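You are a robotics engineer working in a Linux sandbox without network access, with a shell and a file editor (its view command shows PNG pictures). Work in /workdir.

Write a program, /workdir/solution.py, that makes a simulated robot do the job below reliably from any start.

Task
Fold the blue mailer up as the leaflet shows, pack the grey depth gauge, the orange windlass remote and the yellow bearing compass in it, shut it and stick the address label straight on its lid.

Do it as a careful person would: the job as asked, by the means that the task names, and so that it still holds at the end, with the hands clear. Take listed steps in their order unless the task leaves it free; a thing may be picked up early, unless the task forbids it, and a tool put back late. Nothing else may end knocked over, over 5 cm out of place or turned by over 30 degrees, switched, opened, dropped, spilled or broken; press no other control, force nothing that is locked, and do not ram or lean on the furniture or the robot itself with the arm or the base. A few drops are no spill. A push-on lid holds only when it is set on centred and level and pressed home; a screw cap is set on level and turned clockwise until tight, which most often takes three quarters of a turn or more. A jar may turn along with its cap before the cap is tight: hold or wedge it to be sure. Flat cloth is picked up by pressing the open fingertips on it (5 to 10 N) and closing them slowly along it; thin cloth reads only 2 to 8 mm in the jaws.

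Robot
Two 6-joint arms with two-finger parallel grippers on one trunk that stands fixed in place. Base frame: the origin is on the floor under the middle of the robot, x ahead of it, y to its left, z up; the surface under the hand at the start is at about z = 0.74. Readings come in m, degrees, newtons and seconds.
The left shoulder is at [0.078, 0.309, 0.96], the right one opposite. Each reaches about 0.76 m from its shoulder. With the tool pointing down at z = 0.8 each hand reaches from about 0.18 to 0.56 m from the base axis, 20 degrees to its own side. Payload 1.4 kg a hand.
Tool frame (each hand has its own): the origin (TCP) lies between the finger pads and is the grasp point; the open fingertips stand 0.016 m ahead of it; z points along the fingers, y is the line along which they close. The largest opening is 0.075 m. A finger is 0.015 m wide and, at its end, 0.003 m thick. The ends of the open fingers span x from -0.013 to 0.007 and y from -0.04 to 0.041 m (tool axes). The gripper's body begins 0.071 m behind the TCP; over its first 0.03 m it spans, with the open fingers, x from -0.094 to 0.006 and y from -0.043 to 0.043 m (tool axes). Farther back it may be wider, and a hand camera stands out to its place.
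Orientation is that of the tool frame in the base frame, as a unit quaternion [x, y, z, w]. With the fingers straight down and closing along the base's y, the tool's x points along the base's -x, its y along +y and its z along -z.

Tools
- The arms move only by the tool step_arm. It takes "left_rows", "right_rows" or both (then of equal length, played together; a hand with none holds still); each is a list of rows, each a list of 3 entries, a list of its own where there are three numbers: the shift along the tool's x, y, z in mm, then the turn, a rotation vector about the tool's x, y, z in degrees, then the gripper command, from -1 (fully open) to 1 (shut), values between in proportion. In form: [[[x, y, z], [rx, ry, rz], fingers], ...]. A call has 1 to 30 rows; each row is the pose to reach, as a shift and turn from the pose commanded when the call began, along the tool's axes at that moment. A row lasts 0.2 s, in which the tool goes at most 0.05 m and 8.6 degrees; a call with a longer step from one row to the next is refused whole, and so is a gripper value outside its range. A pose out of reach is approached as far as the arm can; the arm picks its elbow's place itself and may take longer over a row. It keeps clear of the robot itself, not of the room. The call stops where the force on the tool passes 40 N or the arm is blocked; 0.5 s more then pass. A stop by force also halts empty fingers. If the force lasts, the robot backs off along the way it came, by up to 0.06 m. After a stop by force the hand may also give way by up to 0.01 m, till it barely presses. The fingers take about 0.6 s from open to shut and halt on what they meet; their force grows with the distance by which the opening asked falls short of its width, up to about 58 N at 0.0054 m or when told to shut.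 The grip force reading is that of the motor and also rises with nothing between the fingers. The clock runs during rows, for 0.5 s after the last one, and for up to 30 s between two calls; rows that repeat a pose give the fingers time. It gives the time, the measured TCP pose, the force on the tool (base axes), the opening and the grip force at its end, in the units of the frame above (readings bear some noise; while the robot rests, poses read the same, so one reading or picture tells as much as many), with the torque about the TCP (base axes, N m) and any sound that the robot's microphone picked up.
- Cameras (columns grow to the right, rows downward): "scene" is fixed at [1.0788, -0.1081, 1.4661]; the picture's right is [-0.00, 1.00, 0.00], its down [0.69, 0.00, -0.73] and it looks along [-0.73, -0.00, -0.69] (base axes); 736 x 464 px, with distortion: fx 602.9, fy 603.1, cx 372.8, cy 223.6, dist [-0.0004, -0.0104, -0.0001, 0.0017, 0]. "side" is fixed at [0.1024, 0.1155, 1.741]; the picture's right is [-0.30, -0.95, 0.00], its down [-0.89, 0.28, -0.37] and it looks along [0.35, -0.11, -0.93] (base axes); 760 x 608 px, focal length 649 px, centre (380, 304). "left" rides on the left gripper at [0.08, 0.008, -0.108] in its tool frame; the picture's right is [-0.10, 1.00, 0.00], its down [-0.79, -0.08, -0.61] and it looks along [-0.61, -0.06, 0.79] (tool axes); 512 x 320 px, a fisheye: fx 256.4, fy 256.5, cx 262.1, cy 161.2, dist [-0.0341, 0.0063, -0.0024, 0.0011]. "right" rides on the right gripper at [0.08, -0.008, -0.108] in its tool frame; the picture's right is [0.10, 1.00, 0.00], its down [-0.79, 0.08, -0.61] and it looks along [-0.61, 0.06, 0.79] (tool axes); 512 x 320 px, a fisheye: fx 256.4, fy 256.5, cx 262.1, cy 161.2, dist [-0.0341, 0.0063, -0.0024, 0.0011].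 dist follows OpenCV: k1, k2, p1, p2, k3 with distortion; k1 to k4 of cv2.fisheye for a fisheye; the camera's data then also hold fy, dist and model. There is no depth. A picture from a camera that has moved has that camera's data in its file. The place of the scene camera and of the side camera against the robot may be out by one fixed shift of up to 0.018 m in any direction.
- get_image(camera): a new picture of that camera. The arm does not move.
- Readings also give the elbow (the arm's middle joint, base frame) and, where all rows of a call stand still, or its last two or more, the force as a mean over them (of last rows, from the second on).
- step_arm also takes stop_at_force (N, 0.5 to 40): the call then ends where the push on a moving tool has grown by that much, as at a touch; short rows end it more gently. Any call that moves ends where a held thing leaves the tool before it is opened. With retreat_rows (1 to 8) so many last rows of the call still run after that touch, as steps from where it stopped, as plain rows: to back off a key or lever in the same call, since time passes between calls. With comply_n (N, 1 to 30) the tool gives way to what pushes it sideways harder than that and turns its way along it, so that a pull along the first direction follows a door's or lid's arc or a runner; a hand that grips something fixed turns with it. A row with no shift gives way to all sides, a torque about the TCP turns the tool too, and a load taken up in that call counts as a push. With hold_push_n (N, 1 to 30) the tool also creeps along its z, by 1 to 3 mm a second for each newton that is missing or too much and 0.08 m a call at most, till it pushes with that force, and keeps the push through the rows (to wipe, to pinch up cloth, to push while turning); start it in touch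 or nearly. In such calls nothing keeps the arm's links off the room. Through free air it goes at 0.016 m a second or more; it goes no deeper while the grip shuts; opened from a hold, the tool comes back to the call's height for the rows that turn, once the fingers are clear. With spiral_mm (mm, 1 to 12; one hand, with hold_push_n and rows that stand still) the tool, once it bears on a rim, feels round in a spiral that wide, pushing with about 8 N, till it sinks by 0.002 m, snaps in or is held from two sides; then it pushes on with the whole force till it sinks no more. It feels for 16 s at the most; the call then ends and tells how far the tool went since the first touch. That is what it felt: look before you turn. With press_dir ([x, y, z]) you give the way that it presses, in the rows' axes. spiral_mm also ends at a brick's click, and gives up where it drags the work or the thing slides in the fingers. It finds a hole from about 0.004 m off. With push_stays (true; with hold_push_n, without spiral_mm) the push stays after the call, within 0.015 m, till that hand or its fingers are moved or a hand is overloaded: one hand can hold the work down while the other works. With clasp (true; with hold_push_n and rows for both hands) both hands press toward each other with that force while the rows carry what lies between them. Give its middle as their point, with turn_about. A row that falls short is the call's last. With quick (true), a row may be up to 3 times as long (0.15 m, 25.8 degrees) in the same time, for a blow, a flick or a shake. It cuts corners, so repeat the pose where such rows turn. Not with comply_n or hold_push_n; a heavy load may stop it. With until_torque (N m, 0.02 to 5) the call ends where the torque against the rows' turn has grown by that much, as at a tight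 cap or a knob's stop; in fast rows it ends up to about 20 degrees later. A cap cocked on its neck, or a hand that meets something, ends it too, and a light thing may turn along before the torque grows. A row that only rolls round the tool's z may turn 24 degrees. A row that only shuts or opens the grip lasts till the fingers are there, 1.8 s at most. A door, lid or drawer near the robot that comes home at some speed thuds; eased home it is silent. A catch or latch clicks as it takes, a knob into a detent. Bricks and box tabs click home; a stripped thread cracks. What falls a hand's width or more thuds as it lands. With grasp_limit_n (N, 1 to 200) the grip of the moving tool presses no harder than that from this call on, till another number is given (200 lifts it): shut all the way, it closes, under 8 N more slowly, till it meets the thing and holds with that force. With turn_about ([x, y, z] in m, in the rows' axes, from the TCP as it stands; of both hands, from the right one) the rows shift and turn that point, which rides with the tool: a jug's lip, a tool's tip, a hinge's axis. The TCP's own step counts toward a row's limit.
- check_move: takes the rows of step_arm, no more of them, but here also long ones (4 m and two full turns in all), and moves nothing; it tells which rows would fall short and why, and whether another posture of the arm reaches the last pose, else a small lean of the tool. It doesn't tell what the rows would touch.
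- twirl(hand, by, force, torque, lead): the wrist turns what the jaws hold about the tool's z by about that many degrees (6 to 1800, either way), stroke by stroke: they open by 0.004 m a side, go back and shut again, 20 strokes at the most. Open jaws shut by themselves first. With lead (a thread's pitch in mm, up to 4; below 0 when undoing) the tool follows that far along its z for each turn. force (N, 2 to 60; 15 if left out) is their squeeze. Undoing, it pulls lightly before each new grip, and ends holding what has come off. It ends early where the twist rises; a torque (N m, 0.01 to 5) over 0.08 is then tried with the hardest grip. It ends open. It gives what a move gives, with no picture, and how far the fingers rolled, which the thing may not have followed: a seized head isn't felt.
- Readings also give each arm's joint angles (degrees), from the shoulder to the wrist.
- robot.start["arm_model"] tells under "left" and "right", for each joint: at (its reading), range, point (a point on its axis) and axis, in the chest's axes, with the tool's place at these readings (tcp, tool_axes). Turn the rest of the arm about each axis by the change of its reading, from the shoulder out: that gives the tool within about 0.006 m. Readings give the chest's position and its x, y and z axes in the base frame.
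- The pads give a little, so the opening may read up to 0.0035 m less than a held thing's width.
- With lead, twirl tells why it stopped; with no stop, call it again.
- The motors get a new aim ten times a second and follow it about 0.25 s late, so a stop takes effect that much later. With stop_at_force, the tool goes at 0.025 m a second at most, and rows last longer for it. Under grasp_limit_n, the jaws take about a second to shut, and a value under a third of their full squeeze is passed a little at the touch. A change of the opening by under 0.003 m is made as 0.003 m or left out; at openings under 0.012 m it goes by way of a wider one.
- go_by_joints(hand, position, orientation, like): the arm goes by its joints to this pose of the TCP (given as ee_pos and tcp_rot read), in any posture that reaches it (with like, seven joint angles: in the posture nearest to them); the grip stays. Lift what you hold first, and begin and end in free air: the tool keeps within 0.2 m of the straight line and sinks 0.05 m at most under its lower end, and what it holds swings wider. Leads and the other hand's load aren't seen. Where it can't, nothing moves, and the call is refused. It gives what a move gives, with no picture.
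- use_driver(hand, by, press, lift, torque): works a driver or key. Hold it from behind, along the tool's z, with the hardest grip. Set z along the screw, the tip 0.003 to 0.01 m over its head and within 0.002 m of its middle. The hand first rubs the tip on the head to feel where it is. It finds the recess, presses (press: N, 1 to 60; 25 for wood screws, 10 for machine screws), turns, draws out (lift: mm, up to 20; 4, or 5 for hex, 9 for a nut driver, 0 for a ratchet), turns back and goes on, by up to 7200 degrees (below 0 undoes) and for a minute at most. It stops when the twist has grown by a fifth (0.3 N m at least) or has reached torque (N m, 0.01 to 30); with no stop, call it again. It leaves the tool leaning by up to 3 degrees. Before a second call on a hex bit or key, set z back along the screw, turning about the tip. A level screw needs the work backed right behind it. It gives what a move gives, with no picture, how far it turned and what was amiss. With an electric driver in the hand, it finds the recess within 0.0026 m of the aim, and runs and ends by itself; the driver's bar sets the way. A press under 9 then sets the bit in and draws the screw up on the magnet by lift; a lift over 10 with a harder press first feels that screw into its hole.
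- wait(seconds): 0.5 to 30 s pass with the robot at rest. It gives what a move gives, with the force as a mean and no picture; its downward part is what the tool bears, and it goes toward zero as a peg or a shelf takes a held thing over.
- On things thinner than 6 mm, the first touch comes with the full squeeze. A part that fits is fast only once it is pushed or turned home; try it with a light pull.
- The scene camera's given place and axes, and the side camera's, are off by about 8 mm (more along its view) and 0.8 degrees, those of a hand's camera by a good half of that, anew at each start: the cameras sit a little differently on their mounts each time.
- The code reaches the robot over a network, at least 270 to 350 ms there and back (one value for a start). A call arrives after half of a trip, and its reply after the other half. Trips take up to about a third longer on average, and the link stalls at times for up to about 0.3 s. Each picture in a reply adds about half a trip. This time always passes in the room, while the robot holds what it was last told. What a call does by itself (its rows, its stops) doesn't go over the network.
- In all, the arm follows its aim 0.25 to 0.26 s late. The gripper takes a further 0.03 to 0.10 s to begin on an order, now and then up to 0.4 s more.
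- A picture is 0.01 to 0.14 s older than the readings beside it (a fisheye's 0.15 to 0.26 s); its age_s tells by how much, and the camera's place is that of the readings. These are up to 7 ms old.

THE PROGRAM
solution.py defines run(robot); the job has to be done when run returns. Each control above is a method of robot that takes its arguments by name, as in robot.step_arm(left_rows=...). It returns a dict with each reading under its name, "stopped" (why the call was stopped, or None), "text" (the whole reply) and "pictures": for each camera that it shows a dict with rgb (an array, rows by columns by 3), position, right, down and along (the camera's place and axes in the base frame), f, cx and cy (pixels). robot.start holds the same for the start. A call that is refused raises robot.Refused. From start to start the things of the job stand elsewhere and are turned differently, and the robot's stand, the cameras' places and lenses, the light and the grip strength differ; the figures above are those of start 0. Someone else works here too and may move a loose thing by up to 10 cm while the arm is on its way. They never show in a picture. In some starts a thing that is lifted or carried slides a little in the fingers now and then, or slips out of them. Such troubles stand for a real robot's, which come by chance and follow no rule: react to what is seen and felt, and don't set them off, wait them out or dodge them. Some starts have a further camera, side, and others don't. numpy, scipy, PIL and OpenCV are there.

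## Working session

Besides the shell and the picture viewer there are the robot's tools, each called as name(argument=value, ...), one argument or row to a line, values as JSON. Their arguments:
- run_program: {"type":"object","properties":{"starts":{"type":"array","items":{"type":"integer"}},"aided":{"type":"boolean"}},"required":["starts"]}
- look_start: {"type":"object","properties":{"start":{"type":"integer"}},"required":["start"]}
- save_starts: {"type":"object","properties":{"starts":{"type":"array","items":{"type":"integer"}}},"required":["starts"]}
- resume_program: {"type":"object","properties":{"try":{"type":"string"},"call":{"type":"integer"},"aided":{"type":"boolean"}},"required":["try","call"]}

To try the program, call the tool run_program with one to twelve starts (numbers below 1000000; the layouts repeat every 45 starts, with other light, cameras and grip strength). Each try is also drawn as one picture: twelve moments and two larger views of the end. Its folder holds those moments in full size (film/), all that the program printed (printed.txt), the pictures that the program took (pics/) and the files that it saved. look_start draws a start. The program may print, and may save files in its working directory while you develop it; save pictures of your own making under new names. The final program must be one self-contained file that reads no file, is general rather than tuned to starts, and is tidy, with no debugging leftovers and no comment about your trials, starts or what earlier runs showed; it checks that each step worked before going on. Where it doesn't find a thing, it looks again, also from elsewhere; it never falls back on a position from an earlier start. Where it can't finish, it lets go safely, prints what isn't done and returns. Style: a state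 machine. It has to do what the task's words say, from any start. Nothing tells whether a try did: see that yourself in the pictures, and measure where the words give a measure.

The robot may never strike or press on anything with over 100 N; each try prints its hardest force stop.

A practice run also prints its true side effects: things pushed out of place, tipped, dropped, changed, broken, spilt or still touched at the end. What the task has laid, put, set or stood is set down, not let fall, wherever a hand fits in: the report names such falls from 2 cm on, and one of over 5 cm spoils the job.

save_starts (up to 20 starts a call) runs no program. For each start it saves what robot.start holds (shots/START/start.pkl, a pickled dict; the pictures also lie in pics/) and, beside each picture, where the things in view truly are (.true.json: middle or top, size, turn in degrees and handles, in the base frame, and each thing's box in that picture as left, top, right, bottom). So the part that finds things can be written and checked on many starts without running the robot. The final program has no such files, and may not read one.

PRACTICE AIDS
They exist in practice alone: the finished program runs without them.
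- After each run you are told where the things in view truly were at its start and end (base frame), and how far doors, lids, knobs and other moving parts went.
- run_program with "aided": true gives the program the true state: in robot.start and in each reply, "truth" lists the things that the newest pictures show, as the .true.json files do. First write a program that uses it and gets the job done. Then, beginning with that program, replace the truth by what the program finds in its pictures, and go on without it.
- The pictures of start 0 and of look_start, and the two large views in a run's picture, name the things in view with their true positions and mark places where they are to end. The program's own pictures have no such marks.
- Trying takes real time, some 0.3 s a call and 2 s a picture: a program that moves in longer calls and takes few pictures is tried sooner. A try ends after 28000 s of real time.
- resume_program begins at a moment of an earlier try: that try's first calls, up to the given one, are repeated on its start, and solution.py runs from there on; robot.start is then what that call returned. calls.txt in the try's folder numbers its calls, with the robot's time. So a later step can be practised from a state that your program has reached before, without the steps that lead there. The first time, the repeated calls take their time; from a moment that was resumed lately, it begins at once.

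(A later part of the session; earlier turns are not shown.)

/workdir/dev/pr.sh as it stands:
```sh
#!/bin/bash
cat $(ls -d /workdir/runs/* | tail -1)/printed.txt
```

resume_program(
  try="018_start14",
  call=33,
  aided=true,
)

```text
start 14: the program ran to its end; ended at 225 s after 104 calls; force stops 0; side effects: none; picture: runs/023_start14/film.png
truly, at the start (base frame, m): blue mailer middle [0.394, -0.033, 0.741], turned -76.0 degrees; grey depth gauge middle [0.628, 0.269, 0.758], turned -97.0 degrees; blue mailer inside top [0.397, -0.032, 0.743], turned -76.0 degrees; orange windlass remote middle [0.538, 0.275, 0.758], turned -90.0 degrees; yellow bearing compass middle [0.454, 0.281, 0.758], turned -94.0 degrees; address label middle [0.533, -0.335, 0.815], turned -53.0 degrees; blue mailer front wall middle [0.302, -0.057, 0.741], turned to 0.0 degrees (shut 90.0, open 0.0); blue mailer right front ear middle [0.334, -0.18, 0.741], turned to -0.0 degrees (shut 90.0, open 0.0); blue mailer right outer wall middle [0.427, -0.166, 0.741], turned to 0.0 degrees (shut 90.0, open 0.0); blue mailer right wall top middle [0.436, -0.202, 0.741], turned to 0.0 degrees (shut 90.0, open 0.0); blue mailer right inner wall middle [0.445, -0.237, 0.741], turned to 0.0 degrees (shut 90.0, open 0.0); blue mailer left front ear middle [0.271, 0.067, 0.741], turned to -0.0 degrees (shut 90.0, open 0.0); blue mailer right back ear middle [0.516, -0.134, 0.741], turned to 0.0 degrees (shut 90.0, open 0.0); blue mailer back wall middle [0.486, -0.01, 0.741], turned to -0.0 degrees (shut 90.0, open 0.0); blue mailer left outer wall middle [0.36, 0.099, 0.741], turned to 0.0 degrees (shut 90.0, open 0.0); blue mailer left wall top middle [0.351,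 0.135, 0.741], turned to 0.0 degrees (shut 90.0, open 0.0)
truly, at the end (base frame, m): blue mailer middle [0.386, -0.035, 0.742], turned -75.0 degrees; grey depth gauge middle [0.628, 0.269, 0.758], turned -97.0 degrees; blue mailer inside top [0.39, -0.034, 0.743], turned -75.0 degrees; orange windlass remote middle [0.538, 0.275, 0.758], turned -90.0 degrees; yellow bearing compass middle [0.454, 0.281, 0.758], turned -94.0 degrees; address label middle [0.533, -0.335, 0.815], turned -53.0 degrees; blue mailer left front ear middle [0.263, 0.064, 0.742], turned to 0.1 degrees (shut 90.0, open 0.0); blue mailer front wall middle [0.295, -0.059, 0.742], turned to 0.0 degrees (shut 90.0, open 0.0); blue mailer left outer wall middle [0.351, 0.097, 0.742], turned to 0.0 degrees (shut 90.0, open 0.0); blue mailer left wall top middle [0.342, 0.133, 0.742], turned to -0.0 degrees (shut 90.0, open 0.0); blue mailer left inner wall middle [0.333, 0.168, 0.742], turned to -0.0 degrees (shut 90.0, open 0.0); blue mailer right front ear middle [0.328, -0.182, 0.742], turned to 0.1 degrees (shut 90.0, open 0.0); blue mailer left back ear middle [0.444, 0.112, 0.742], turned to 0.0 degrees (shut 90.0, open 0.0); blue mailer back wall middle [0.478, -0.011, 0.742], turned to -0.0 degrees (shut 90.0, open 0.0); blue mailer right outer wall middle [0.421, -0.168, 0.742], turned to 0.0 degrees (shut 90.0, open 0.0); blue mailer right wall top middle [0.431, -0.203, 0.742], turned to 0.0 degrees (shut 90.0, open 0.0)
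truly, parts that move: blue mailer front wall turns from 90 (shut) to 0 (open) degrees: 0 at the start, 0 to 10.2 on the way, 0 at the end; blue mailer right front ear turns from 90 (shut) to 0 (open) degrees: -0 at the start, -0 to 0.1 on the way, 0.1 at the end; blue mailer right outer wall turns from 90 (shut) to 0 (open) degrees: 0 at the start, 0 to 0 on the way, 0 at the end; blue mailer right wall top turns from 90 (shut) to 0 (open) degrees: 0 at the start, 0 to 0 on the way, 0 at the end; blue mailer right inner wall turns from 90 (shut) to 0 (open) degrees: 0 at the start, 0 to 0 on the way, 0 at the end; blue mailer left front ear turns from 90 (shut) to 0 (open) degrees: -0 at the start, -0 to 0.1 on the way, 0.1 at the end; blue mailer right back ear turns from 90 (shut) to 0 (open) degrees: 0 at the start, 0 to 0 on the way, 0 at the end; blue mailer back wall turns from 90 (shut) to 0 (open) degrees: -0 at the start, -0 to -0 on the way, -0 at the end
.4] out [-131.9   71.2   -1.9] op 66.5 sq 0.1 [ 1.  0. 15.] 
   sq 6     in [-66.7  70.9  -0.4] out [-130.9   71.2   -1.7] op 64.2 sq 5.7 [-0.  0. 16.] 
   lift 5   in [-65.7  71.5  -0.3] out [-129.8   71.7    2.8] op 64.2 sq 5.8 [-1. -1. 15.] front=4
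   lift 10  in [-64.9  71.4  -0.3] out [-128.6   71.6    7.8] op 64.2 sq 5.6 [-2. -0. 16.] front=8
left front along 0.07 flip -1 lean -13 e 0.004 P 17 S 6 share 0.15
   drag     in [-65.   71.2   5.7] out [-127.8   71.8   -0.2] op 63.1 sq 0.2 [-0.  1.  1.] 
   press    in [-69.8  71.7  -0.7] out [-132.9   72.1   -2. ] op 63.1 sq 0.0 [-1. -0. 18.] 
   sq 6     in [-70.5  71.7  -0.5] out [-130.9   71.9   -1.8] op 60.4 sq 4.1 [-0. -1. 18.] 
   lift 5   in [-69.1  72.   -0.3] out [-129.4   72.     2.2] op 60.4 sq 3.5 [-3.  0. 18.] front=4
   lift 10  in [-75.7  71.5  -0.1] out [-109.3   71.7    3.7] op 33.8 sq 0.1 [ 3.  2. 11.] 
left front along 0.07 flip -1 lean -13 e -0.004 P 17 S 6 share 0.15
   drag     in [-55.5  68.6   6.6] out [-126.3   68.7    0. ] op 71.1 sq 0.1 [-0.  1.  0.] 
   press    in [-60.2  69.5  -0.8] out [-131.2   69.8   -2.2] op 71.1 sq 0.1 [-0.  1. 15.] 
   sq 6     in [-61.3  69.5  -0.7] out [-130.5   69.7   -2.1] op 69.2 sq 8.1 [-1.  0. 16.] 
   lift 5   in [-60.6  69.6  -0.8] out [-129.6   69.9    3.1] op 69.2 sq 7.3 [-2. -1. 16.] front=5
   lift 10  in [-59.9  69.8  -0.8] out [-128.3   70.     9.4] op 69.2 sq 6.3 [-2.  1. 16.] front=10
left front along 0.07 flip -1 lean 15 e 0 P 17 S 6 share 0.15
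   drag     in [-59.2  70.9   6.3] out [-125.8   70.7    0.1] op 66.9 sq 0.0 [ 0. -0.  0.] 
   press    in [-60.6  68.6  -0.9] out [-127.5   68.2   -3. ] op 66.9 sq 0.1 [ 1. -0. 16.] 
   sq 6     in [-61.5  68.6  -1.3] out [-126.9   68.5   -3.3] op 65.4 sq 9.6 [-1.  1. 16.] 
   lift 5   in [-60.8  68.7  -1.2] out [-126.2   68.5    1.2] op 65.4 sq 9.0 [-1.  2. 16.] front=4
   lift 10  in [-60.6  68.7  -1.3] out [-125.5   68.6    6.8] op 65.4 sq 8.7 [-2.  2. 15.] front=9
left front along 0.07 flip -1 lean 0 e 0 P 25 S 10 share 0.15
   drag     in [-60.1  69.3   7.7] out [-126.7   69.2    1.9] op 66.9 sq 0.2 [ 0. -2. -1.] 
   press    in [-65.3  70.4  -1.4] out [-132.2   70.3   -2.8] op 66.9 sq 0.3 [ 0.  2. 22.] 
   sq 10    in [-65.8  70.2  -1.5] out [-130.    70.3   -3.1] op 64.2 sq 7.5 [-1.  1. 23.] 
   lift 5   in [-65.   70.5  -1.6] out [-129.1   70.5    1.6] op 64.2 sq 7.5 [-2. -1. 22.] front=4
   lift 10  in [-64.3  70.7  -1.4] out [-127.9   70.8    6.9] op 64.2 sq 7.1 [-2.  0. 22.] front=9
```

```bash
cd /workdir/dev; ./pr.sh | head -30
```

```text
left front along 0.07 flip -1 lean 0 e 0.0 P 17 S 6 share 0.15
   drag     in [-61.4  73.4   5.7] out [-128.    73.4   -0.4] op 66.9 sq 0.6 [-2.  1.  1.] 
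   press    in [-66.2  72.7  -0.5] out [-133.1   72.7   -2.4] op 66.9 sq 0.1 [-0.  1. 18.] 
   sq 4     in [-65.3  73.3  -0.6] out [-130.2   72.9   -2.5] op 65.0 sq 6.1 [-1.  1. 15.] 
   sq 6     in [-65.3  73.3  -0.6] out [-130.2   72.9   -2.5] op 65.0 sq 6.1 [-1.  1. 16.] 
   sq 8     in [-65.3  73.3  -0.6] out [-130.2   72.9   -2.5] op 65.0 sq 6.1 [-0.  1. 17.] 
   sq 11    in [-66.8  73.2  -0.4] out [-129.9   72.9   -1.9] op 63.1 sq 11.9 [-1.  1. 18.] 
   sq 14    in [-66.8  73.2  -0.4] out [-129.9   72.9   -1.9] op 63.1 sq 12.1 [-2.  1. 17.] 
   sq 18    in [-67.   73.2  -0.4] out [-129.7   73.    -1.9] op 62.7 sq 16.7 [-1.  1. 17.] 
left front along 0.07 flip -1 lean 0 e 0 P 17 S 6 share 0.15
   drag     in [-61.2  71.    6.6] out [-127.7   70.9   -0.1] op 66.9 sq 0.1 [-0.  2.  0.] 
   press    in [-65.7  70.2  -0.9] out [-132.2   70.4   -2.8] op 66.5 sq 0.0 [ 1.  2. 14.] 
   sq 6     in [-66.1  70.2  -0.9] out [-130.3   70.3   -2.7] op 64.2 sq 4.3 [ 1.  1. 16.] 
   lift 5   in [-64.6  71.1  -1. ] out [-128.7   70.9    1.8] op 64.2 sq 3.6 [-2.  0. 14.] front=4
   lift 10  in [-64.1  71.1  -0.7] out [-127.8   71.     7.1] op 64.2 sq 3.8 [-0.  1. 13.] front=8
left front along 0.07 flip -1 lean -13 e 0 P 17 S 6 share 0.15
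   drag     in [-60.4  70.8   6.8] out [-126.5   71.1    0. ] op 66.5 sq 0.0 [-0.  0.  1.] 
   press    in [-65.4  70.9  -0.4] out [-131.9   71.2   -1.9] op 66.5 sq 0.1 [ 1.  0. 15.] 
   sq 6     in [-66.7  70.9  -0.4] out [-130.9   71.2   -1.7] op 64.2 sq 5.7 [-0.  0. 16.] 
   lift 5   in [-65.7  71.5  -0.3] out [-129.8   71.7    2.8] op 64.2 sq 5.8 [-1. -1. 15.] front=4
   lift 10  in [-64.9  71.4  -0.3] out [-128.6   71.6    7.8] op 64.2 sq 5.6 [-2. -0. 16.] front=8
left front along 0.07 flip -1 lean -13 e 0.004 P 17 S 6 share 0.15
   drag     in [-65.   71.2   5.7] out [-127.8   71.8   -0.2] op 63.1 sq 0.2 [-0.  1.  1.] 
   press    in [-69.8  71.7  -0.7] out [-132.9   72.1   -2. ] op 63.1 sq 0.0 [-1. -0. 18.] 
   sq 6     in [-70.5  71.7  -0.5] out [-130.9   71.9   -1.8] op 60.4 sq 4.1 [-0. -1. 18.] 
   lift 5   in [-69.1  72.   -0.3] out [-129.4   72.     2.2] op 60.4 sq 3.5 [-3.  0. 18.] front=4
   lift 10  in [-75.7  71.5  -0.1] out [-109.3   71.7    3.7] op 33.8 sq 0.1 [ 3.  2. 11.] 
left front along 0.07 flip -1 lean -13 e -0.004 P 17 S 6 share 0.15
   drag     in [-55.5  68.6   6.6] out [-126.3   68.7    0. ] op 71.1 sq 0.1 [-0.  1.  0.] 
   press    in [-60.2  69.5  -0.8] out [-131.2   69.8   -2.2] op 71.1 sq 0.1 [-0.  1. 15.] 
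```

```bash
cd /workdir/dev; ls -la; wc -l p*.py x_*.py
```

```text
total 152
drwxr-xr-x 3 agent agent 4096 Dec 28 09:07 .
drwxr-xr-x 9 agent agent 4096 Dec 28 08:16 ..
-rw-r--r-- 1 agent agent  288 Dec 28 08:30 e11.py
-rw-r--r-- 1 agent agent 1994 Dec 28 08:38 e12.py
-rw-r--r-- 1 agent agent  755 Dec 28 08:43 e13.py
-rw-r--r-- 1 agent agent  299 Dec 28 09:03 e14.py
-rw-r--r-- 1 agent agent 2266 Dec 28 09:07 e15.py
-rw-r--r-- 1 agent agent  688 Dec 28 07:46 last.py
-rw-r--r-- 1 agent agent 1072 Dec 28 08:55 lay.py
-rw-r--r-- 1 agent agent 1232 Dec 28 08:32 lib.py
-rwxr-xr-x 1 agent agent  116 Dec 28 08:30 mk.sh
drwxr-xr-x 2 agent agent 4096 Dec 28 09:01 old
-rw-r--r-- 1 agent agent 6360 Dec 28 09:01 p10_base.py
-rw-r--r-- 1 agent agent 2693 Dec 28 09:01 p15_body.py
-rw-r--r-- 1 agent agent 3052 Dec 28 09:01 p20_model.py
-rw-r--r-- 1 agent agent 3289 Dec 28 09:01 p25_view.py
-rw-r--r-- 1 agent agent 9395 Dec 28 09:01 p30_fit.py
-rw-r--r-- 1 agent agent 7314 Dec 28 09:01 p40_arm.py
-rw-r--r-- 1 agent agent 6080 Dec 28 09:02 p42_room.py
-rw-r--r-- 1 agent agent 7499 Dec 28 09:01 p45_eyes.py
-rw-r--r-- 1 agent agent 8339 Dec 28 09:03 p50_work.py
-rw-r--r-- 1 agent agent 7750 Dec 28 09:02 p55_flap.py
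-rwxr-xr-x 1 agent agent   63 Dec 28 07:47 pr.sh
-rw-r--r-- 1 agent agent 1105 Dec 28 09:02 t1.py
-rw-r--r-- 1 agent agent 1222 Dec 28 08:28 t_cal.py
-rw-r--r-- 1 agent agent 1403 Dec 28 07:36 util.py
-rw-r--r-- 1 agent agent 3997 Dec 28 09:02 x_dev.py
-rw-r--r-- 1 agent agent 2746 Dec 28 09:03 x_do.py
-rw-r--r-- 1 agent agent  720 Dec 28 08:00 zoom.py
  179 p10_base.py
   57 p15_body.py
   68 p20_model.py
   69 p25_view.py
  169 p30_fit.py
  163 p40_arm.py
  119 p42_room.py
  138 p45_eyes.py
  160 p50_work.py
  142 p55_flap.py
   67 x_dev.py
   41 x_do.py
 1372 total
```

```bash
cd /workdir/dev; cat p10_base.py p15_body.py p20_model.py
```

```text
import math

import cv2
import numpy as np
from scipy.optimize import least_squares
from scipy.spatial.transform import Rotation


# ---------------------------------------------------------------- rigid motions
# Most of these also take stacks of vectors, angles or frames.

X, Y, Z = np.eye(3)


def vector(*parts):
    return np.stack(np.broadcast_arrays(*parts), -1).astype(float)


def scaled(v, factor):
    return v * np.asarray(factor, float)[..., None]


def size(v):
    return np.sqrt((np.asarray(v, float) ** 2).sum(-1))


def unit(v):
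    return scaled(v, 1 / np.maximum(size(v), 1e-12))


def cross(a, b):
    a, b = np.asarray(a, float), np.asarray(b, float)
    return a[..., [1, 2, 0]] * b[..., [2, 0, 1]] - a[..., [2, 0, 1]] * b[..., [1, 2, 0]]


def turn(axis, degrees):
    """Rotation matrix about an axis."""
    skew = cross(np.eye(3), unit(axis)[..., None, :])
    angle = np.radians(degrees)[..., None, None]
    return np.eye(3) + np.sin(angle) * skew + (1 - np.cos(angle)) * (skew @ skew)


def frame(rotation=np.eye(3), position=(0, 0, 0)):
    m = np.zeros(np.broadcast_shapes(np.shape(rotation)[:-2], np.shape(position)[:-1]) + (4, 4))
    m[..., :3, :3], m[..., :3, 3], m[..., 3, 3] = rotation, position, 1
    return m


def shift(x, y, z):
    return frame(position=vector(x, y, z))


def turned(m, v):
    """The vector v, turned as the frame or rotation m is."""
    return (m[..., :3, :3] @ np.asarray(v, float)[..., None])[..., 0]


def carry(m, points):
    """The points, moved by the frame m."""
    return turned(m, points) + m[..., :3, 3]


def inverse(m):
    back = np.swapaxes(m[..., :3, :3], -1, -2)
    return frame(back, -turned(back, m[..., :3, 3]))


def hinge(point, axis, degrees):
    """A turn about the line through a point."""
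    r = turn(axis, degrees)
    return frame(r, point - turned(r, point))


def rotvec(rotation):
    return Rotation.from_matrix(rotation).as_rotvec()


def small_motion(six):
    """Frame from a shift and a rotation vector."""
    return frame(turn(six[3:6], np.degrees(size(six[3:6]))), six[:3])


def apart(a, b):
    """Distance (m) and angle (degrees) between two frames."""
    cosine = ((a[..., :3, :3] * b[..., :3, :3]).sum((-1, -2)) - 1) / 2
    return size(a[..., :3, 3] - b[..., :3, 3]), np.degrees(np.arccos(np.clip(cosine, -1, 1)))


def twist(point, axis):
    """Unit turn about a line as (shift of the origin, rotation vector)."""
    return np.concatenate(np.broadcast_arrays(cross(point, axis), axis), -1)


def free_twists(point, metres, degrees):
    """Six twists, one a column: shifts along and turns about the base's axes."""
    shifts = np.eye(3, 6) * np.broadcast_to(metres, 3)[:, None]
    return np.vstack([shifts, scaled(twist(point, np.eye(3)), np.radians(degrees))]).T


def twisted(m, six):
    """The frame m after a small twist."""
    return frame(small_motion(six)[:3, :3] @ m[:3, :3], m[:3, 3] + six[:3] + cross(six[3:], m[:3, 3]))


# ---------------------------------------------------------------- the arms

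SIDE = {'left': 1, 'right': -1}
OTHER = {'left': 'right', 'right': 'left'}
UPPER_ARM, FOREARM, WRIST = 0.264, (0.245, 0.06), 0.074
TOOL = frame([[0, 0, 1], [0, 1, 0], [-1, 0, 0]], (0.1663, 0, -0.044))
LINKS = np.array([(0, 0, 0), (0.02, 0, 0), (0, 0, UPPER_ARM), (FOREARM[0], 0, FOREARM[1]), (WRIST, 0, 0), (0, 0, 0)])
JOINT_AXES = np.array([Z, Y, Y, Y, Z, X])
JOINT_LOW = np.array([-148, -88, -88, -88, -88, -118.0])
JOINT_HIGH = np.array([148, 118, 85, 88, 88, 118.0])
OPEN, TIP = 0.075, 0.0158


class Linkage:
    """The joints and links of one arm; stand is how far its shoulder is off its nominal place."""

    def __init__(self, hand, stand=np.eye(4)):
        self.shoulder = shift(0.06, 0.3 * SIDE[hand], 0.96) @ stand

    def frames(self, q):
        """Frames after each joint, and last that of the tool."""
        joints, frames = frame(turn(JOINT_AXES, q), LINKS), [self.shoulder]
        for k in range(6):
            frames.append(frames[-1] @ joints[..., k, :, :])
        return np.stack(frames[1:] + [frames[-1] @ TOOL], -3)

    def tool(self, q):
        return self.frames(q)[..., 6, :, :]

    def solve(self, tool):
        """Joint angles for a tool pose, and how many degrees the arm keeps from being stretched out."""
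        wrist = inverse(self.shoulder) @ tool @ inverse(TOOL)
        dx, dy, dz = np.moveaxis(wrist[..., :3, 3], -1, 0)
        yaw = np.arctan2(dy, dx)
        r = turn(Z, -np.degrees(yaw)) @ wrist[..., :3, :3]
        sway = np.arcsin(np.clip(r[..., 1, 0], -1, 1))
        pitch = (np.arctan2(-r[..., 2, 0], r[..., 0, 0]) + math.pi / 2) % (2 * math.pi) - math.pi / 2
        roll = np.arctan2(-r[..., 1, 2], r[..., 1, 1])
        out, up = np.hypot(dx, dy) - 0.02 - WRIST * np.cos(pitch), dz + WRIST * np.sin(pitch)
        forearm, span = math.hypot(*FOREARM), np.hypot(out, up)
        reach = UPPER_ARM + forearm
        d = np.clip(span, 0.05, reach - 1e-6)
        lift = np.arccos((UPPER_ARM ** 2 + d * d - forearm ** 2) / (2 * UPPER_ARM * d))
        bend = np.arccos((UPPER_ARM ** 2 + forearm ** 2 - d * d) / (2 * UPPER_ARM * forearm))
        shoulder = np.arctan2(out, up) - lift
        elbow = math.pi / 2 - bend + math.atan2(FOREARM[1], FOREARM[0])
        return np.degrees(vector(yaw, shoulder, elbow, pitch - shoulder - elbow, sway, roll)), (reach - span) * 600


def joint_twists(frames):
    """[joint, twist] for the frames of a linkage."""
    return twist(frames[..., :6, :3, 3], turned(frames[..., :6, :, :], JOINT_AXES))


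def joint_torques(frames, point, force):
    twists = joint_twists(frames)
    return (twists[..., :3] * force[..., None, :] + twists[..., 3:] * cross(point, force)[..., None, :]).sum(-1)


def joint_margin(q):
    return np.minimum(q - JOINT_LOW, JOINT_HIGH - q).min(-1)


def pose_of(hand, reading):
    return frame(Rotation.from_quat(reading[hand + '_tcp_rot']).as_matrix(), reading[hand + '_ee_pos'])


def leaning(yaw, about_x=0, about_y=0):
    """The tool's orientation: fingers down, turned about the vertical, then leant about its own x and y."""
    return turn(Z, yaw) @ np.diag([-1.0, 1, -1]) @ turn(X, about_x) @ turn(Y, about_y)


def tool_at(rotation, point, tool_point=(0, 0, TIP)):
    """The tool pose that puts a point of the tool at a place."""
    return frame(rotation, point - turned(rotation, tool_point))


# ---------------------------------------------------------------- the robot's shape, as balls (x, y, z, radius)

def row_of_balls(a, b, radius, count):
    return [(*p, radius) for p in np.linspace(a, b, count)]


def finger_balls():
    """One finger in the tool frame, its inner face at y = 0."""
    balls = []
    for z, half in ((0.014, 0.002), (0.009, 0.0022), (0.002, 0.0026), (-0.007, 0.0032), (-0.018, 0.0045),
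                    (-0.03, 0.007), (-0.044, 0.01), (-0.058, 0.012)):
        heel = -0.006 - (0.016 - z) if z > -0.04 else -0.075 if z > -0.05 else -0.094
        balls += row_of_balls((0.007 - half, half, z), (heel + 1.4 * half, half, z), half,
                              2 + int((0.007 - heel) / 0.022))
    return np.array(balls)


FINGER = finger_balls()
PALM = np.array(
    [(x, y, -0.078, 0.014) for x in (-0.082, -0.056, -0.032, -0.006) for y in (-0.031, 0, 0.031)]
    + row_of_balls((-0.044, 0, -0.105), (-0.044, 0, -0.175), 0.032, 4)
    + [(-0.083, 0, -0.102, 0.018), (0.088, 0, -0.117, 0.022)]
    + row_of_balls((0, 0, -0.125), (0.06, 0, -0.118), 0.01, 4))
SHUT_HAND = np.vstack([FINGER, FINGER * (1, -1, 1, 1), PALM])
JAW = np.r_[np.ones(len(FINGER)), -np.ones(len(FINGER)), np.zeros(len(PALM))]
ARM = ((1, np.array(row_of_balls((0, 0, 0), (0, 0, UPPER_ARM), 0.045, 6))),
       (2, np.array(row_of_balls((0.04, 0, 0.055), (0.21, 0, 0.06), 0.042, 5) + [(0.245, 0, 0.06, 0.048)])),
       (3, np.array([(0.074, 0, 0.06, 0.04), (0.035, 0, 0.05, 0.036)])))
HAND = len(SHUT_HAND)
BASE = np.array([(0.0325, 0, 0.84), (0.1325, 0.43, 0.025)])


def moved_balls(m, balls):
    centres = balls[..., :3] @ np.swapaxes(m[..., :3, :3], -1, -2) + m[..., None, :3, 3]
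    return np.concatenate([centres, np.broadcast_to(balls[..., 3:], centres.shape[:-1] + (1,))], -1)


def arm_balls(frames, opening):
    """The hand and the arm in the base frame; the fingers come first."""
    hand = SHUT_HAND + scaled(JAW, opening)[..., None] * (0, 0.5, 0, 0)
    return np.concatenate([moved_balls(frames[..., 6, :, :], hand)]
                          + [moved_balls(frames[..., k, :, :], balls) for k, balls in ARM], -2)


def ball_gap(a, b):
    """The least gap between two sets of balls."""
    a, b = a.astype(np.float32), np.swapaxes(b, -1, -2).astype(np.float32)
    squares = (a[..., :3] ** 2).sum(-1, keepdims=True) - 2 * a[..., :3] @ b[..., :3, :]
    squares += (b[..., :3, :] ** 2).sum(-2, keepdims=True)
    return ((np.sqrt(abs(squares)) - b[..., 3:, :]).min(-1) - a[..., 3]).min(-1)


def box_gaps(balls, middle, half):
    outside = abs(balls[..., :3] - middle) - half
    return size(np.maximum(outside, 0)) + np.minimum(outside.max(-1), 0) - balls[..., 3]


# ---------------------------------------------------------------- the mailer
# Its own frame lies on the table under the middle of the floor panel: u (x) points to the
# back wall, v (y) to the left. Outlines are in mm, for the flat blank.

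TABLE = 0.74
CARD = 0.003


def mirrored(half):
    return list(half) + [(u, -v) for u, v in reversed(half)]


def mailer_panels():
    """name: (parent, point on the crease, crease axis, outline)"""
    tuck = [(248.4, 87.5), (286, 87.5), (294.4, 85.8), (301.6, 81), (306.3, 74), (308, 65.5)]
    panels = {
        'floor': (None, (0, 0), Z, mirrored([(-61.5, 103.3), (61.5, 103.3)])),
        'front': ('floor', (-61.5, 0), Y, mirrored([(-128.3, 100), (-61.5, 100)])),
        'back': ('floor', (61.5, 0), -Y, mirrored([(61.5, 100), (128.5, 100)])),
        'lid': ('back', (128.5, 0), -Y, mirrored([(128.5, 92), (248.4, 92)])),
        'tuck': ('lid', (248.4, 0), -Y, mirrored(tuck)),
    }
    ear = [(65, 100), (65, 155), (67.5, 157.5), (111, 157.5), (124, 133), (126.3, 100)]
    wing = [(130, 92), (133.5, 105), (144, 121), (161, 136.5), (182, 150.5), (221, 150.5), (241, 92)]
    for name, s in SIDE.items():
        for part, parent, crease, outline in (
                ('front ear', 'front', 100, [(-u, v) for u, v in ear]),
                ('back ear', 'back', 100, ear),
                ('outer', 'floor', 103.3, [(-63, 103.3), (-63, 170.3), (63, 170.3), (63, 103.3)]),
                ('top', name + ' outer', 170.3, [(-59, 170.3), (-59, 177.1), (59, 177.1), (59, 170.3)]),
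                ('inner', name + ' top', 177.1, [(-58.5, 177.1), (-56.5, 242.5), (56.5, 242.5), (58.5, 177.1)]),
                ('wing', 'lid', 92, wing)):
            panels[name + ' ' + part] = (parent, (0, s * crease), s * X, [(u, s * v) for u, v in outline])
    result = {}
    for name, (parent, point, axis, outline) in panels.items():
        outline = np.array(outline, float) / 1000
        if cv2.contourArea(outline.astype(np.float32), oriented=True) < 0:
            outline = outline[::-1]
        result[name] = (parent, np.array([point[0] / 1000, point[1] / 1000, CARD / 2]), axis, outline)
    return result


PANELS = mailer_panels()
NAMES = list(PANELS)
CREASE_POINTS, CREASE_AXES = (np.array([panel[k] for panel in PANELS.values()]) for k in (1, 2))


class Mailer:
    """Where the mailer lies and how far each crease is folded, in degrees."""

    def __init__(self, place, folds=()):
        self.place = place
        self.folds = {name: 0.0 for name in NAMES[1:]} | dict(folds)

    def folded(self, folds):
        return Mailer(self.place, self.folds | folds)

    def frames(self):
        """For each panel the frame that takes it from the flat blank to where it is."""
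        frames = [self.place]
        for name, own in zip(NAMES[1:], hinge(CREASE_POINTS[1:], CREASE_AXES[1:], list(self.folds.values()))):
            frames.append(frames[NAMES.index(PANELS[name][0])] @ own)
        return np.array(frames)

    def panel(self, name):
        return self.frames()[NAMES.index(name)]
```

```bash
cd /workdir/dev; cat p40_arm.py p42_room.py
```

```text
# ---------------------------------------------------------------- moving the arms

STIFFNESS = np.radians([80, 80, 80, 10, 10, 10.0])
FRICTION = np.array([0.16, 0.38, 0.25, 0.24, 0.26, 0.22])
SLACK = np.array([0.15, 0.15, 0.2, 0.25, 0.2, 0.25])
SAG = np.array([0, 0.05, 0.08, 0.45, 0.28, 0])
LINK_MASSES = np.array([0, 1.2, 0.98, 0.47, 0.36, 0.6])
LINK_CENTRES = np.array([(0, 0, 0), (0, 0, 0.13), (0.12, 0, 0.05), (0.06, 0, 0.05), (0.03, 0, 0), (0.08, 0, 0)])


class Setback(Exception):
    """A step did not go as it should."""


def gravity_torque(frames):
    borne = np.triu(np.ones((6, 6))) * LINK_MASSES
    centres = borne @ carry(frames[..., :6, :, :], LINK_CENTRES)
    twists = joint_twists(frames)
    return -9.81 * (twists[..., 2] * borne.sum(1) + (twists[..., 3:] * cross(centres, Z)).sum(-1))


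class Step:
    """A true pose of the tool with its opening, and the force that the point `at` is to exert there.

    `card` is the mailer as it will then be, `touch` names the panels that the fingers may touch, and `told` is the
    opening asked for where it differs from the one expected.
    """

    def __init__(self, pose, opening, force=(0, 0, 0), at=None, card=None, touch=(), told=None):
        self.pose, self.opening, self.force = pose, opening, np.asarray(force, float)
        self.at = carry(pose, (0, 0, TIP)) if at is None else at
        self.card, self.touch, self.told = card, touch, opening if told is None else told

    def yielding(self, frames):
        """How far each joint's aim has to lie beyond its place for the force."""
        return joint_torques(frames, self.at, self.force) / STIFFNESS


class Arm:
    """One arm: what it was last told, and how its readings relate to where it truly is."""

    def __init__(self, hand, reading):
        self.hand = hand
        self.nominal, self.true = Linkage(hand), Linkage(hand)
        self.read(reading)
        self.aim, self.grip = self.reading.copy(), self.opening
        self.errors = np.array([np.zeros(6), SAG])
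        self.mount = np.eye(4)
        self.seen, self.trim, self.heading, self.load = np.zeros((4, 6))
        self.goal = self.reading.copy()

    def read(self, reading):
        self.reading = self.nominal.solve(pose_of(self.hand, reading))[0]
        self.opening = reading[self.hand + '_opening']
        self.squeeze = reading[self.hand + '_grasp_force']
        self.force = np.array(reading[self.hand + '_ft_force'])

    def error(self, q):
        """How far the joints truly are from these readings: by a fixed amount, and by the weight on each."""
        return self.errors[0] + self.errors[1] * gravity_torque(self.nominal.frames(q)) + self.seen

    def joints_at(self, q):
        return q + self.error(q)

    def reading_at(self, joints):
        return joints - self.error(joints - self.errors[0])

    @property
    def joints(self):
        return self.joints_at(self.reading)

    @property
    def pose(self):
        return self.true.tool(self.joints)

    @property
    def meant(self):
        """The true pose that the arm was last sent to."""
        return self.true.tool(self.joints_at(self.goal))

    def row(self, goal, load, opening):
        """The aim that brings the joints to goal against their friction and a load."""
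        self.heading = np.where(abs(goal - self.goal) > 0.02, np.sign(goal - self.goal), self.heading)
        self.goal, self.load = goal, load
        return np.clip(goal + load + self.trim + FRICTION * self.heading, JOINT_LOW + 0.3, JOINT_HIGH - 0.3), opening

    def resync(self):
        self.aim, self.goal = self.reading.copy(), self.reading.copy()
        self.heading, self.load = np.zeros((2, 6))


class Motion:
    """Plays steps on the robot and keeps both arms' state."""

    def __init__(self, robot):
        self.robot, self.reply = robot, robot.start
        self.arms = {hand: Arm(hand, robot.start) for hand in SIDE}

    def take(self, reply):
        self.reply = reply
        for arm in self.arms.values():
            arm.read(reply)

    def wait(self, seconds):
        self.take(self.robot.wait(seconds=seconds))

    def rows_for(self, paths, speed, rate):
        rows, shares = {hand: [] for hand in paths}, np.linspace(0, 1, 5)[:, None]
        for k in range(max(len(path) for path in paths.values())):
            legs, count = {}, 1
            for hand, path in paths.items():
                arm, step = self.arms[hand], path[min(k, len(path) - 1)]
                joints = arm.true.solve(step.pose)[0]
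                goal, load = arm.reading_at(joints), step.yielding(arm.true.frames(joints))
                legs[hand] = (arm.goal, goal, arm.load, load, step.told)
                for extra, most, most_turn in ((0, speed, rate), (1, 0.035, 6.5)):
                    poses = arm.nominal.tool((arm.goal + extra * arm.load) * (1 - shares) + (goal + extra * load) * shares)
                    way, angle = 4 * np.max(apart(poses[:-1], poses[1:]), axis=1)
                    count = max(count, math.ceil(max(way / most, angle / most_turn) - 0.01))
            for hand, (a, b, load_a, load_b, opening) in legs.items():
                for t in np.arange(1, count + 1) / count:
                    rows[hand].append(self.arms[hand].row(a + t * (b - a), load_a + t * (load_b - load_a), opening))
        return rows

    def play(self, paths, speed=0.03, rate=6.5, **options):
        """Goes through the steps of one or both hands; speed (m) and rate (degrees) are the most for one row."""
        rows = self.rows_for(paths, speed, rate)
        for k in range(0, len(next(iter(rows.values()))), 30):
            call = {}
            for hand, aims in rows.items():
                arm = self.arms[hand]
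                back = inverse(arm.nominal.tool(arm.aim))
                moves = [(back @ arm.nominal.tool(q), opening) for q, opening in aims[k:k + 30]]
                call[hand + '_rows'] = [[(m[:3, 3] * 1000).tolist(), np.degrees(rotvec(m[:3, :3])).tolist(),
                                         float(np.clip(1 - 2 * opening / OPEN, -1, 1))] for m, opening in moves]
                arm.aim, arm.grip = aims[k:k + 30][-1]
            self.take(self.robot.step_arm(**call, **options))
            short = 'out of reach' in self.reply['text']
            if self.reply['stopped'] or short:
                for hand in rows:
                    self.arms[hand].resync()
                raise Setback(self.reply['stopped'] or 'the arm fell short of a pose')

    def move(self, hand, steps, **options):
        self.play({hand: steps if isinstance(steps, list) else [steps]}, **options)

    def settle(self, hands, within=0.0012):
        """In free air: takes up what the joints still lack of their goal."""
        for attempt in range(3):
            paths = {}
            for hand in hands:
                arm = self.arms[hand]
                pose, (way, angle) = arm.meant, apart(arm.pose, arm.meant)
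                lack = arm.goal - arm.reading
                if way > within or angle > 0.6:
                    arm.trim = np.clip(arm.trim + 0.8 * lack, -2, 2)
                    arm.goal = np.where(abs(lack) > 0.08, arm.reading, arm.goal)
                    paths[hand] = [Step(pose, arm.grip)]
            if not paths:
                return
            self.play(paths)


# ---------------------------------------------------------------- keeping clear
# Margins are scaled so that 0 is a touch or a limit and 1 is comfortable.

BERTH = np.r_[np.clip(0.25 * (TIP - SHUT_HAND[:, 2]), 0.004, 0.012), np.full(sum(len(b) for _, b in ARM), 0.015)]
FINGERS, FINGERTIPS = np.flatnonzero(JAW), np.flatnonzero(SHUT_HAND[:, 2] > 0.005)


def panel_gaps(balls, frames, far=0.03):
    """[..., ball, panel]: the gap between the two, up to far."""
    flat = balls.reshape(-1, 4)
    normals = frames[:, :3, 2]
    heights = abs(flat[:, :3] @ normals.T - (normals * frames[:, :3, 3]).sum(1) - CARD / 2) - CARD / 2
    gaps = np.full(heights.shape, far)
    for k, (m, bounds) in enumerate(zip(frames, BOUNDS)):
        near = np.flatnonzero(heights[:, k] - flat[:, 3] < far)
        beside = ((flat[near, :3] - m[:3, 3]) @ (m[:3, :2] @ bounds[:, :2].T) - bounds[:, 2]).max(1)
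        gaps[near, k] = np.minimum(np.hypot(np.maximum(beside, 0), np.maximum(heights[near, k], 0)) - flat[near, 3], far)
    return gaps.reshape(balls.shape[:-1] + (len(frames),))


class Posture:
    """An arm at some true joint angles: where it is, and where the robot's own guard takes it to be."""

    def __init__(self, arm, joints, opening, load=0, held=None):
        aim = arm.reading_at(joints) + load
        frames = arm.true.frames(joints)
        self.margin = (joint_margin(aim) - 1.5) / 10
        self.balls, self.told = arm_balls(frames, opening), arm_balls(arm.nominal.frames(aim), opening)
        self.held = None if held is None else moved_balls(frames[..., 6, :, :], held)

    def margin_to(self, other):
        gap = np.minimum(ball_gap(self.balls, other.balls) - 0.002, ball_gap(self.told, other.told) - 0.007)
        if self.held is not None:
            gap = np.minimum(gap, ball_gap(self.held, other.balls))
        return gap / 0.015


class Room:
    """What the arms must keep clear of: the table, the robot itself, and boxes around the things on the table."""

    def __init__(self):
        self.boxes = {}

    def add(self, name, place, half):
        self.boxes[name] = (inverse(place), np.array(half))

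    def gaps(self, balls):
        gaps = box_gaps(balls, *BASE)
        for back, half in self.boxes.values():
            gaps = np.minimum(gaps, box_gaps(moved_balls(back, balls), 0, half))
        return gaps

    def margins(self, posture, card, other, touch=()):
        """[..., 6]: margins to the joints' ends, the robot, the other arm, the things, the table and the card."""
        balls, told = posture.balls, posture.told[..., :HAND, :]
        own = np.minimum(box_gaps(told, *BASE).min(-1), ball_gap(told, posture.told[..., HAND:HAND + 6, :])) - 0.007
        things = ((self.gaps(balls) - 0.002) / BERTH).min(-1)
        table, panels = balls[..., 2] - balls[..., 3] - TABLE, panel_gaps(balls, card)
        if touch:
            table[..., FINGERTIPS] = panels[..., FINGERTIPS, :] = 1
            for name in touch:
                panels[..., FINGERS, NAMES.index(name)] = 1
        table, panels = (table / BERTH).min(-1), (panels.min(-1) / BERTH).min(-1)
        if posture.held is not None:
            held = posture.held
            things = np.minimum(things, self.gaps(held).min(-1) / 0.012)
            table = np.minimum(table, (held[..., 2] - held[..., 3] - TABLE).min(-1) / 0.012)
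            panels = np.minimum(panels, panel_gaps(held, card).min((-1, -2)) / 0.012)
        return vector(posture.margin, own / 0.012, 2 if other is None else posture.margin_to(other), things, table, panels)

    def route(self, arm, end, opening, card, other, held=None):
        """True joint angles to go through from where the arm is to end, or None."""
        def margin(joints):
            return self.margins(Posture(arm, joints, opening, held=held), card, other)[..., 1:].min(-1)

        ends = np.array([arm.joints_at(arm.goal), end])
        end_poses, end_margins = arm.true.tool(ends), margin(ends) - 0.15

        def clear(a, b):
            joints = np.linspace(a, b, int(abs(b - a).sum() / 2.5) + 3)
            way, angle = apart(arm.true.tool(joints)[:, None], end_poses)
            return (margin(joints) > np.minimum((end_margins + 12 * way + 0.01 * angle).min(1), 1.3)).all()

        if clear(*ends):
            return [end]
        random = np.random.default_rng(0)
        trees = [[[ends[0]]], [[end]]]
        for attempt in range(400):
            own, facing = trees[attempt % 2], trees[1 - attempt % 2]
            branch = own[int(random.random() ** 2 * len(own))]
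            pose = arm.true.tool(branch[-1])
            way = unit(random.normal(size=3) * min(1.0, attempt / 20) + Z - pose[:3, 2]) * random.uniform(0.03, 0.2)
            joints, stretch = arm.true.solve(shift(*way) @ pose)
            if len(branch) > 1:
                joints[3:] += random.random() ** 2 * (facing[0][0] - joints)[3:]
            joints = np.clip(joints, JOINT_LOW + 10, JOINT_HIGH - 10)
            if stretch < 3 or not clear(branch[-1], joints):
                continue
            own.append(branch + [joints])
            for far in sorted(facing, key=lambda b: abs(b[-1] - joints).sum())[:3]:
                if clear(joints, far[-1]):
                    path = own[-1] + far[::-1]
                    return (path[::-1] if attempt % 2 else path)[1:]
        return None


def optimise(rate, low, high, random, count=240, rounds=5):
    """The best of many tries within the bounds; rate gives the score of each row of a stack of them."""
    low, high = np.array(low, float), np.array(high, float)
    tries = random.uniform(low, high, (2 * count, len(low)))
    scores = rate(tries)
    for k in range(rounds):
        best = np.argsort(-scores)[:max(4, 30 >> k)]
        noise = random.normal(size=(count, len(low))) * (high - low) * 0.16 * 0.65 ** k
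        new = np.clip(tries[random.choice(best, count)] + noise * (random.random(noise.shape) < 0.7), low, high)
        tries, scores = np.vstack([tries[best], new]), np.r_[scores[best], rate(new)]
    return tries[scores.argmax()], scores.max()
```

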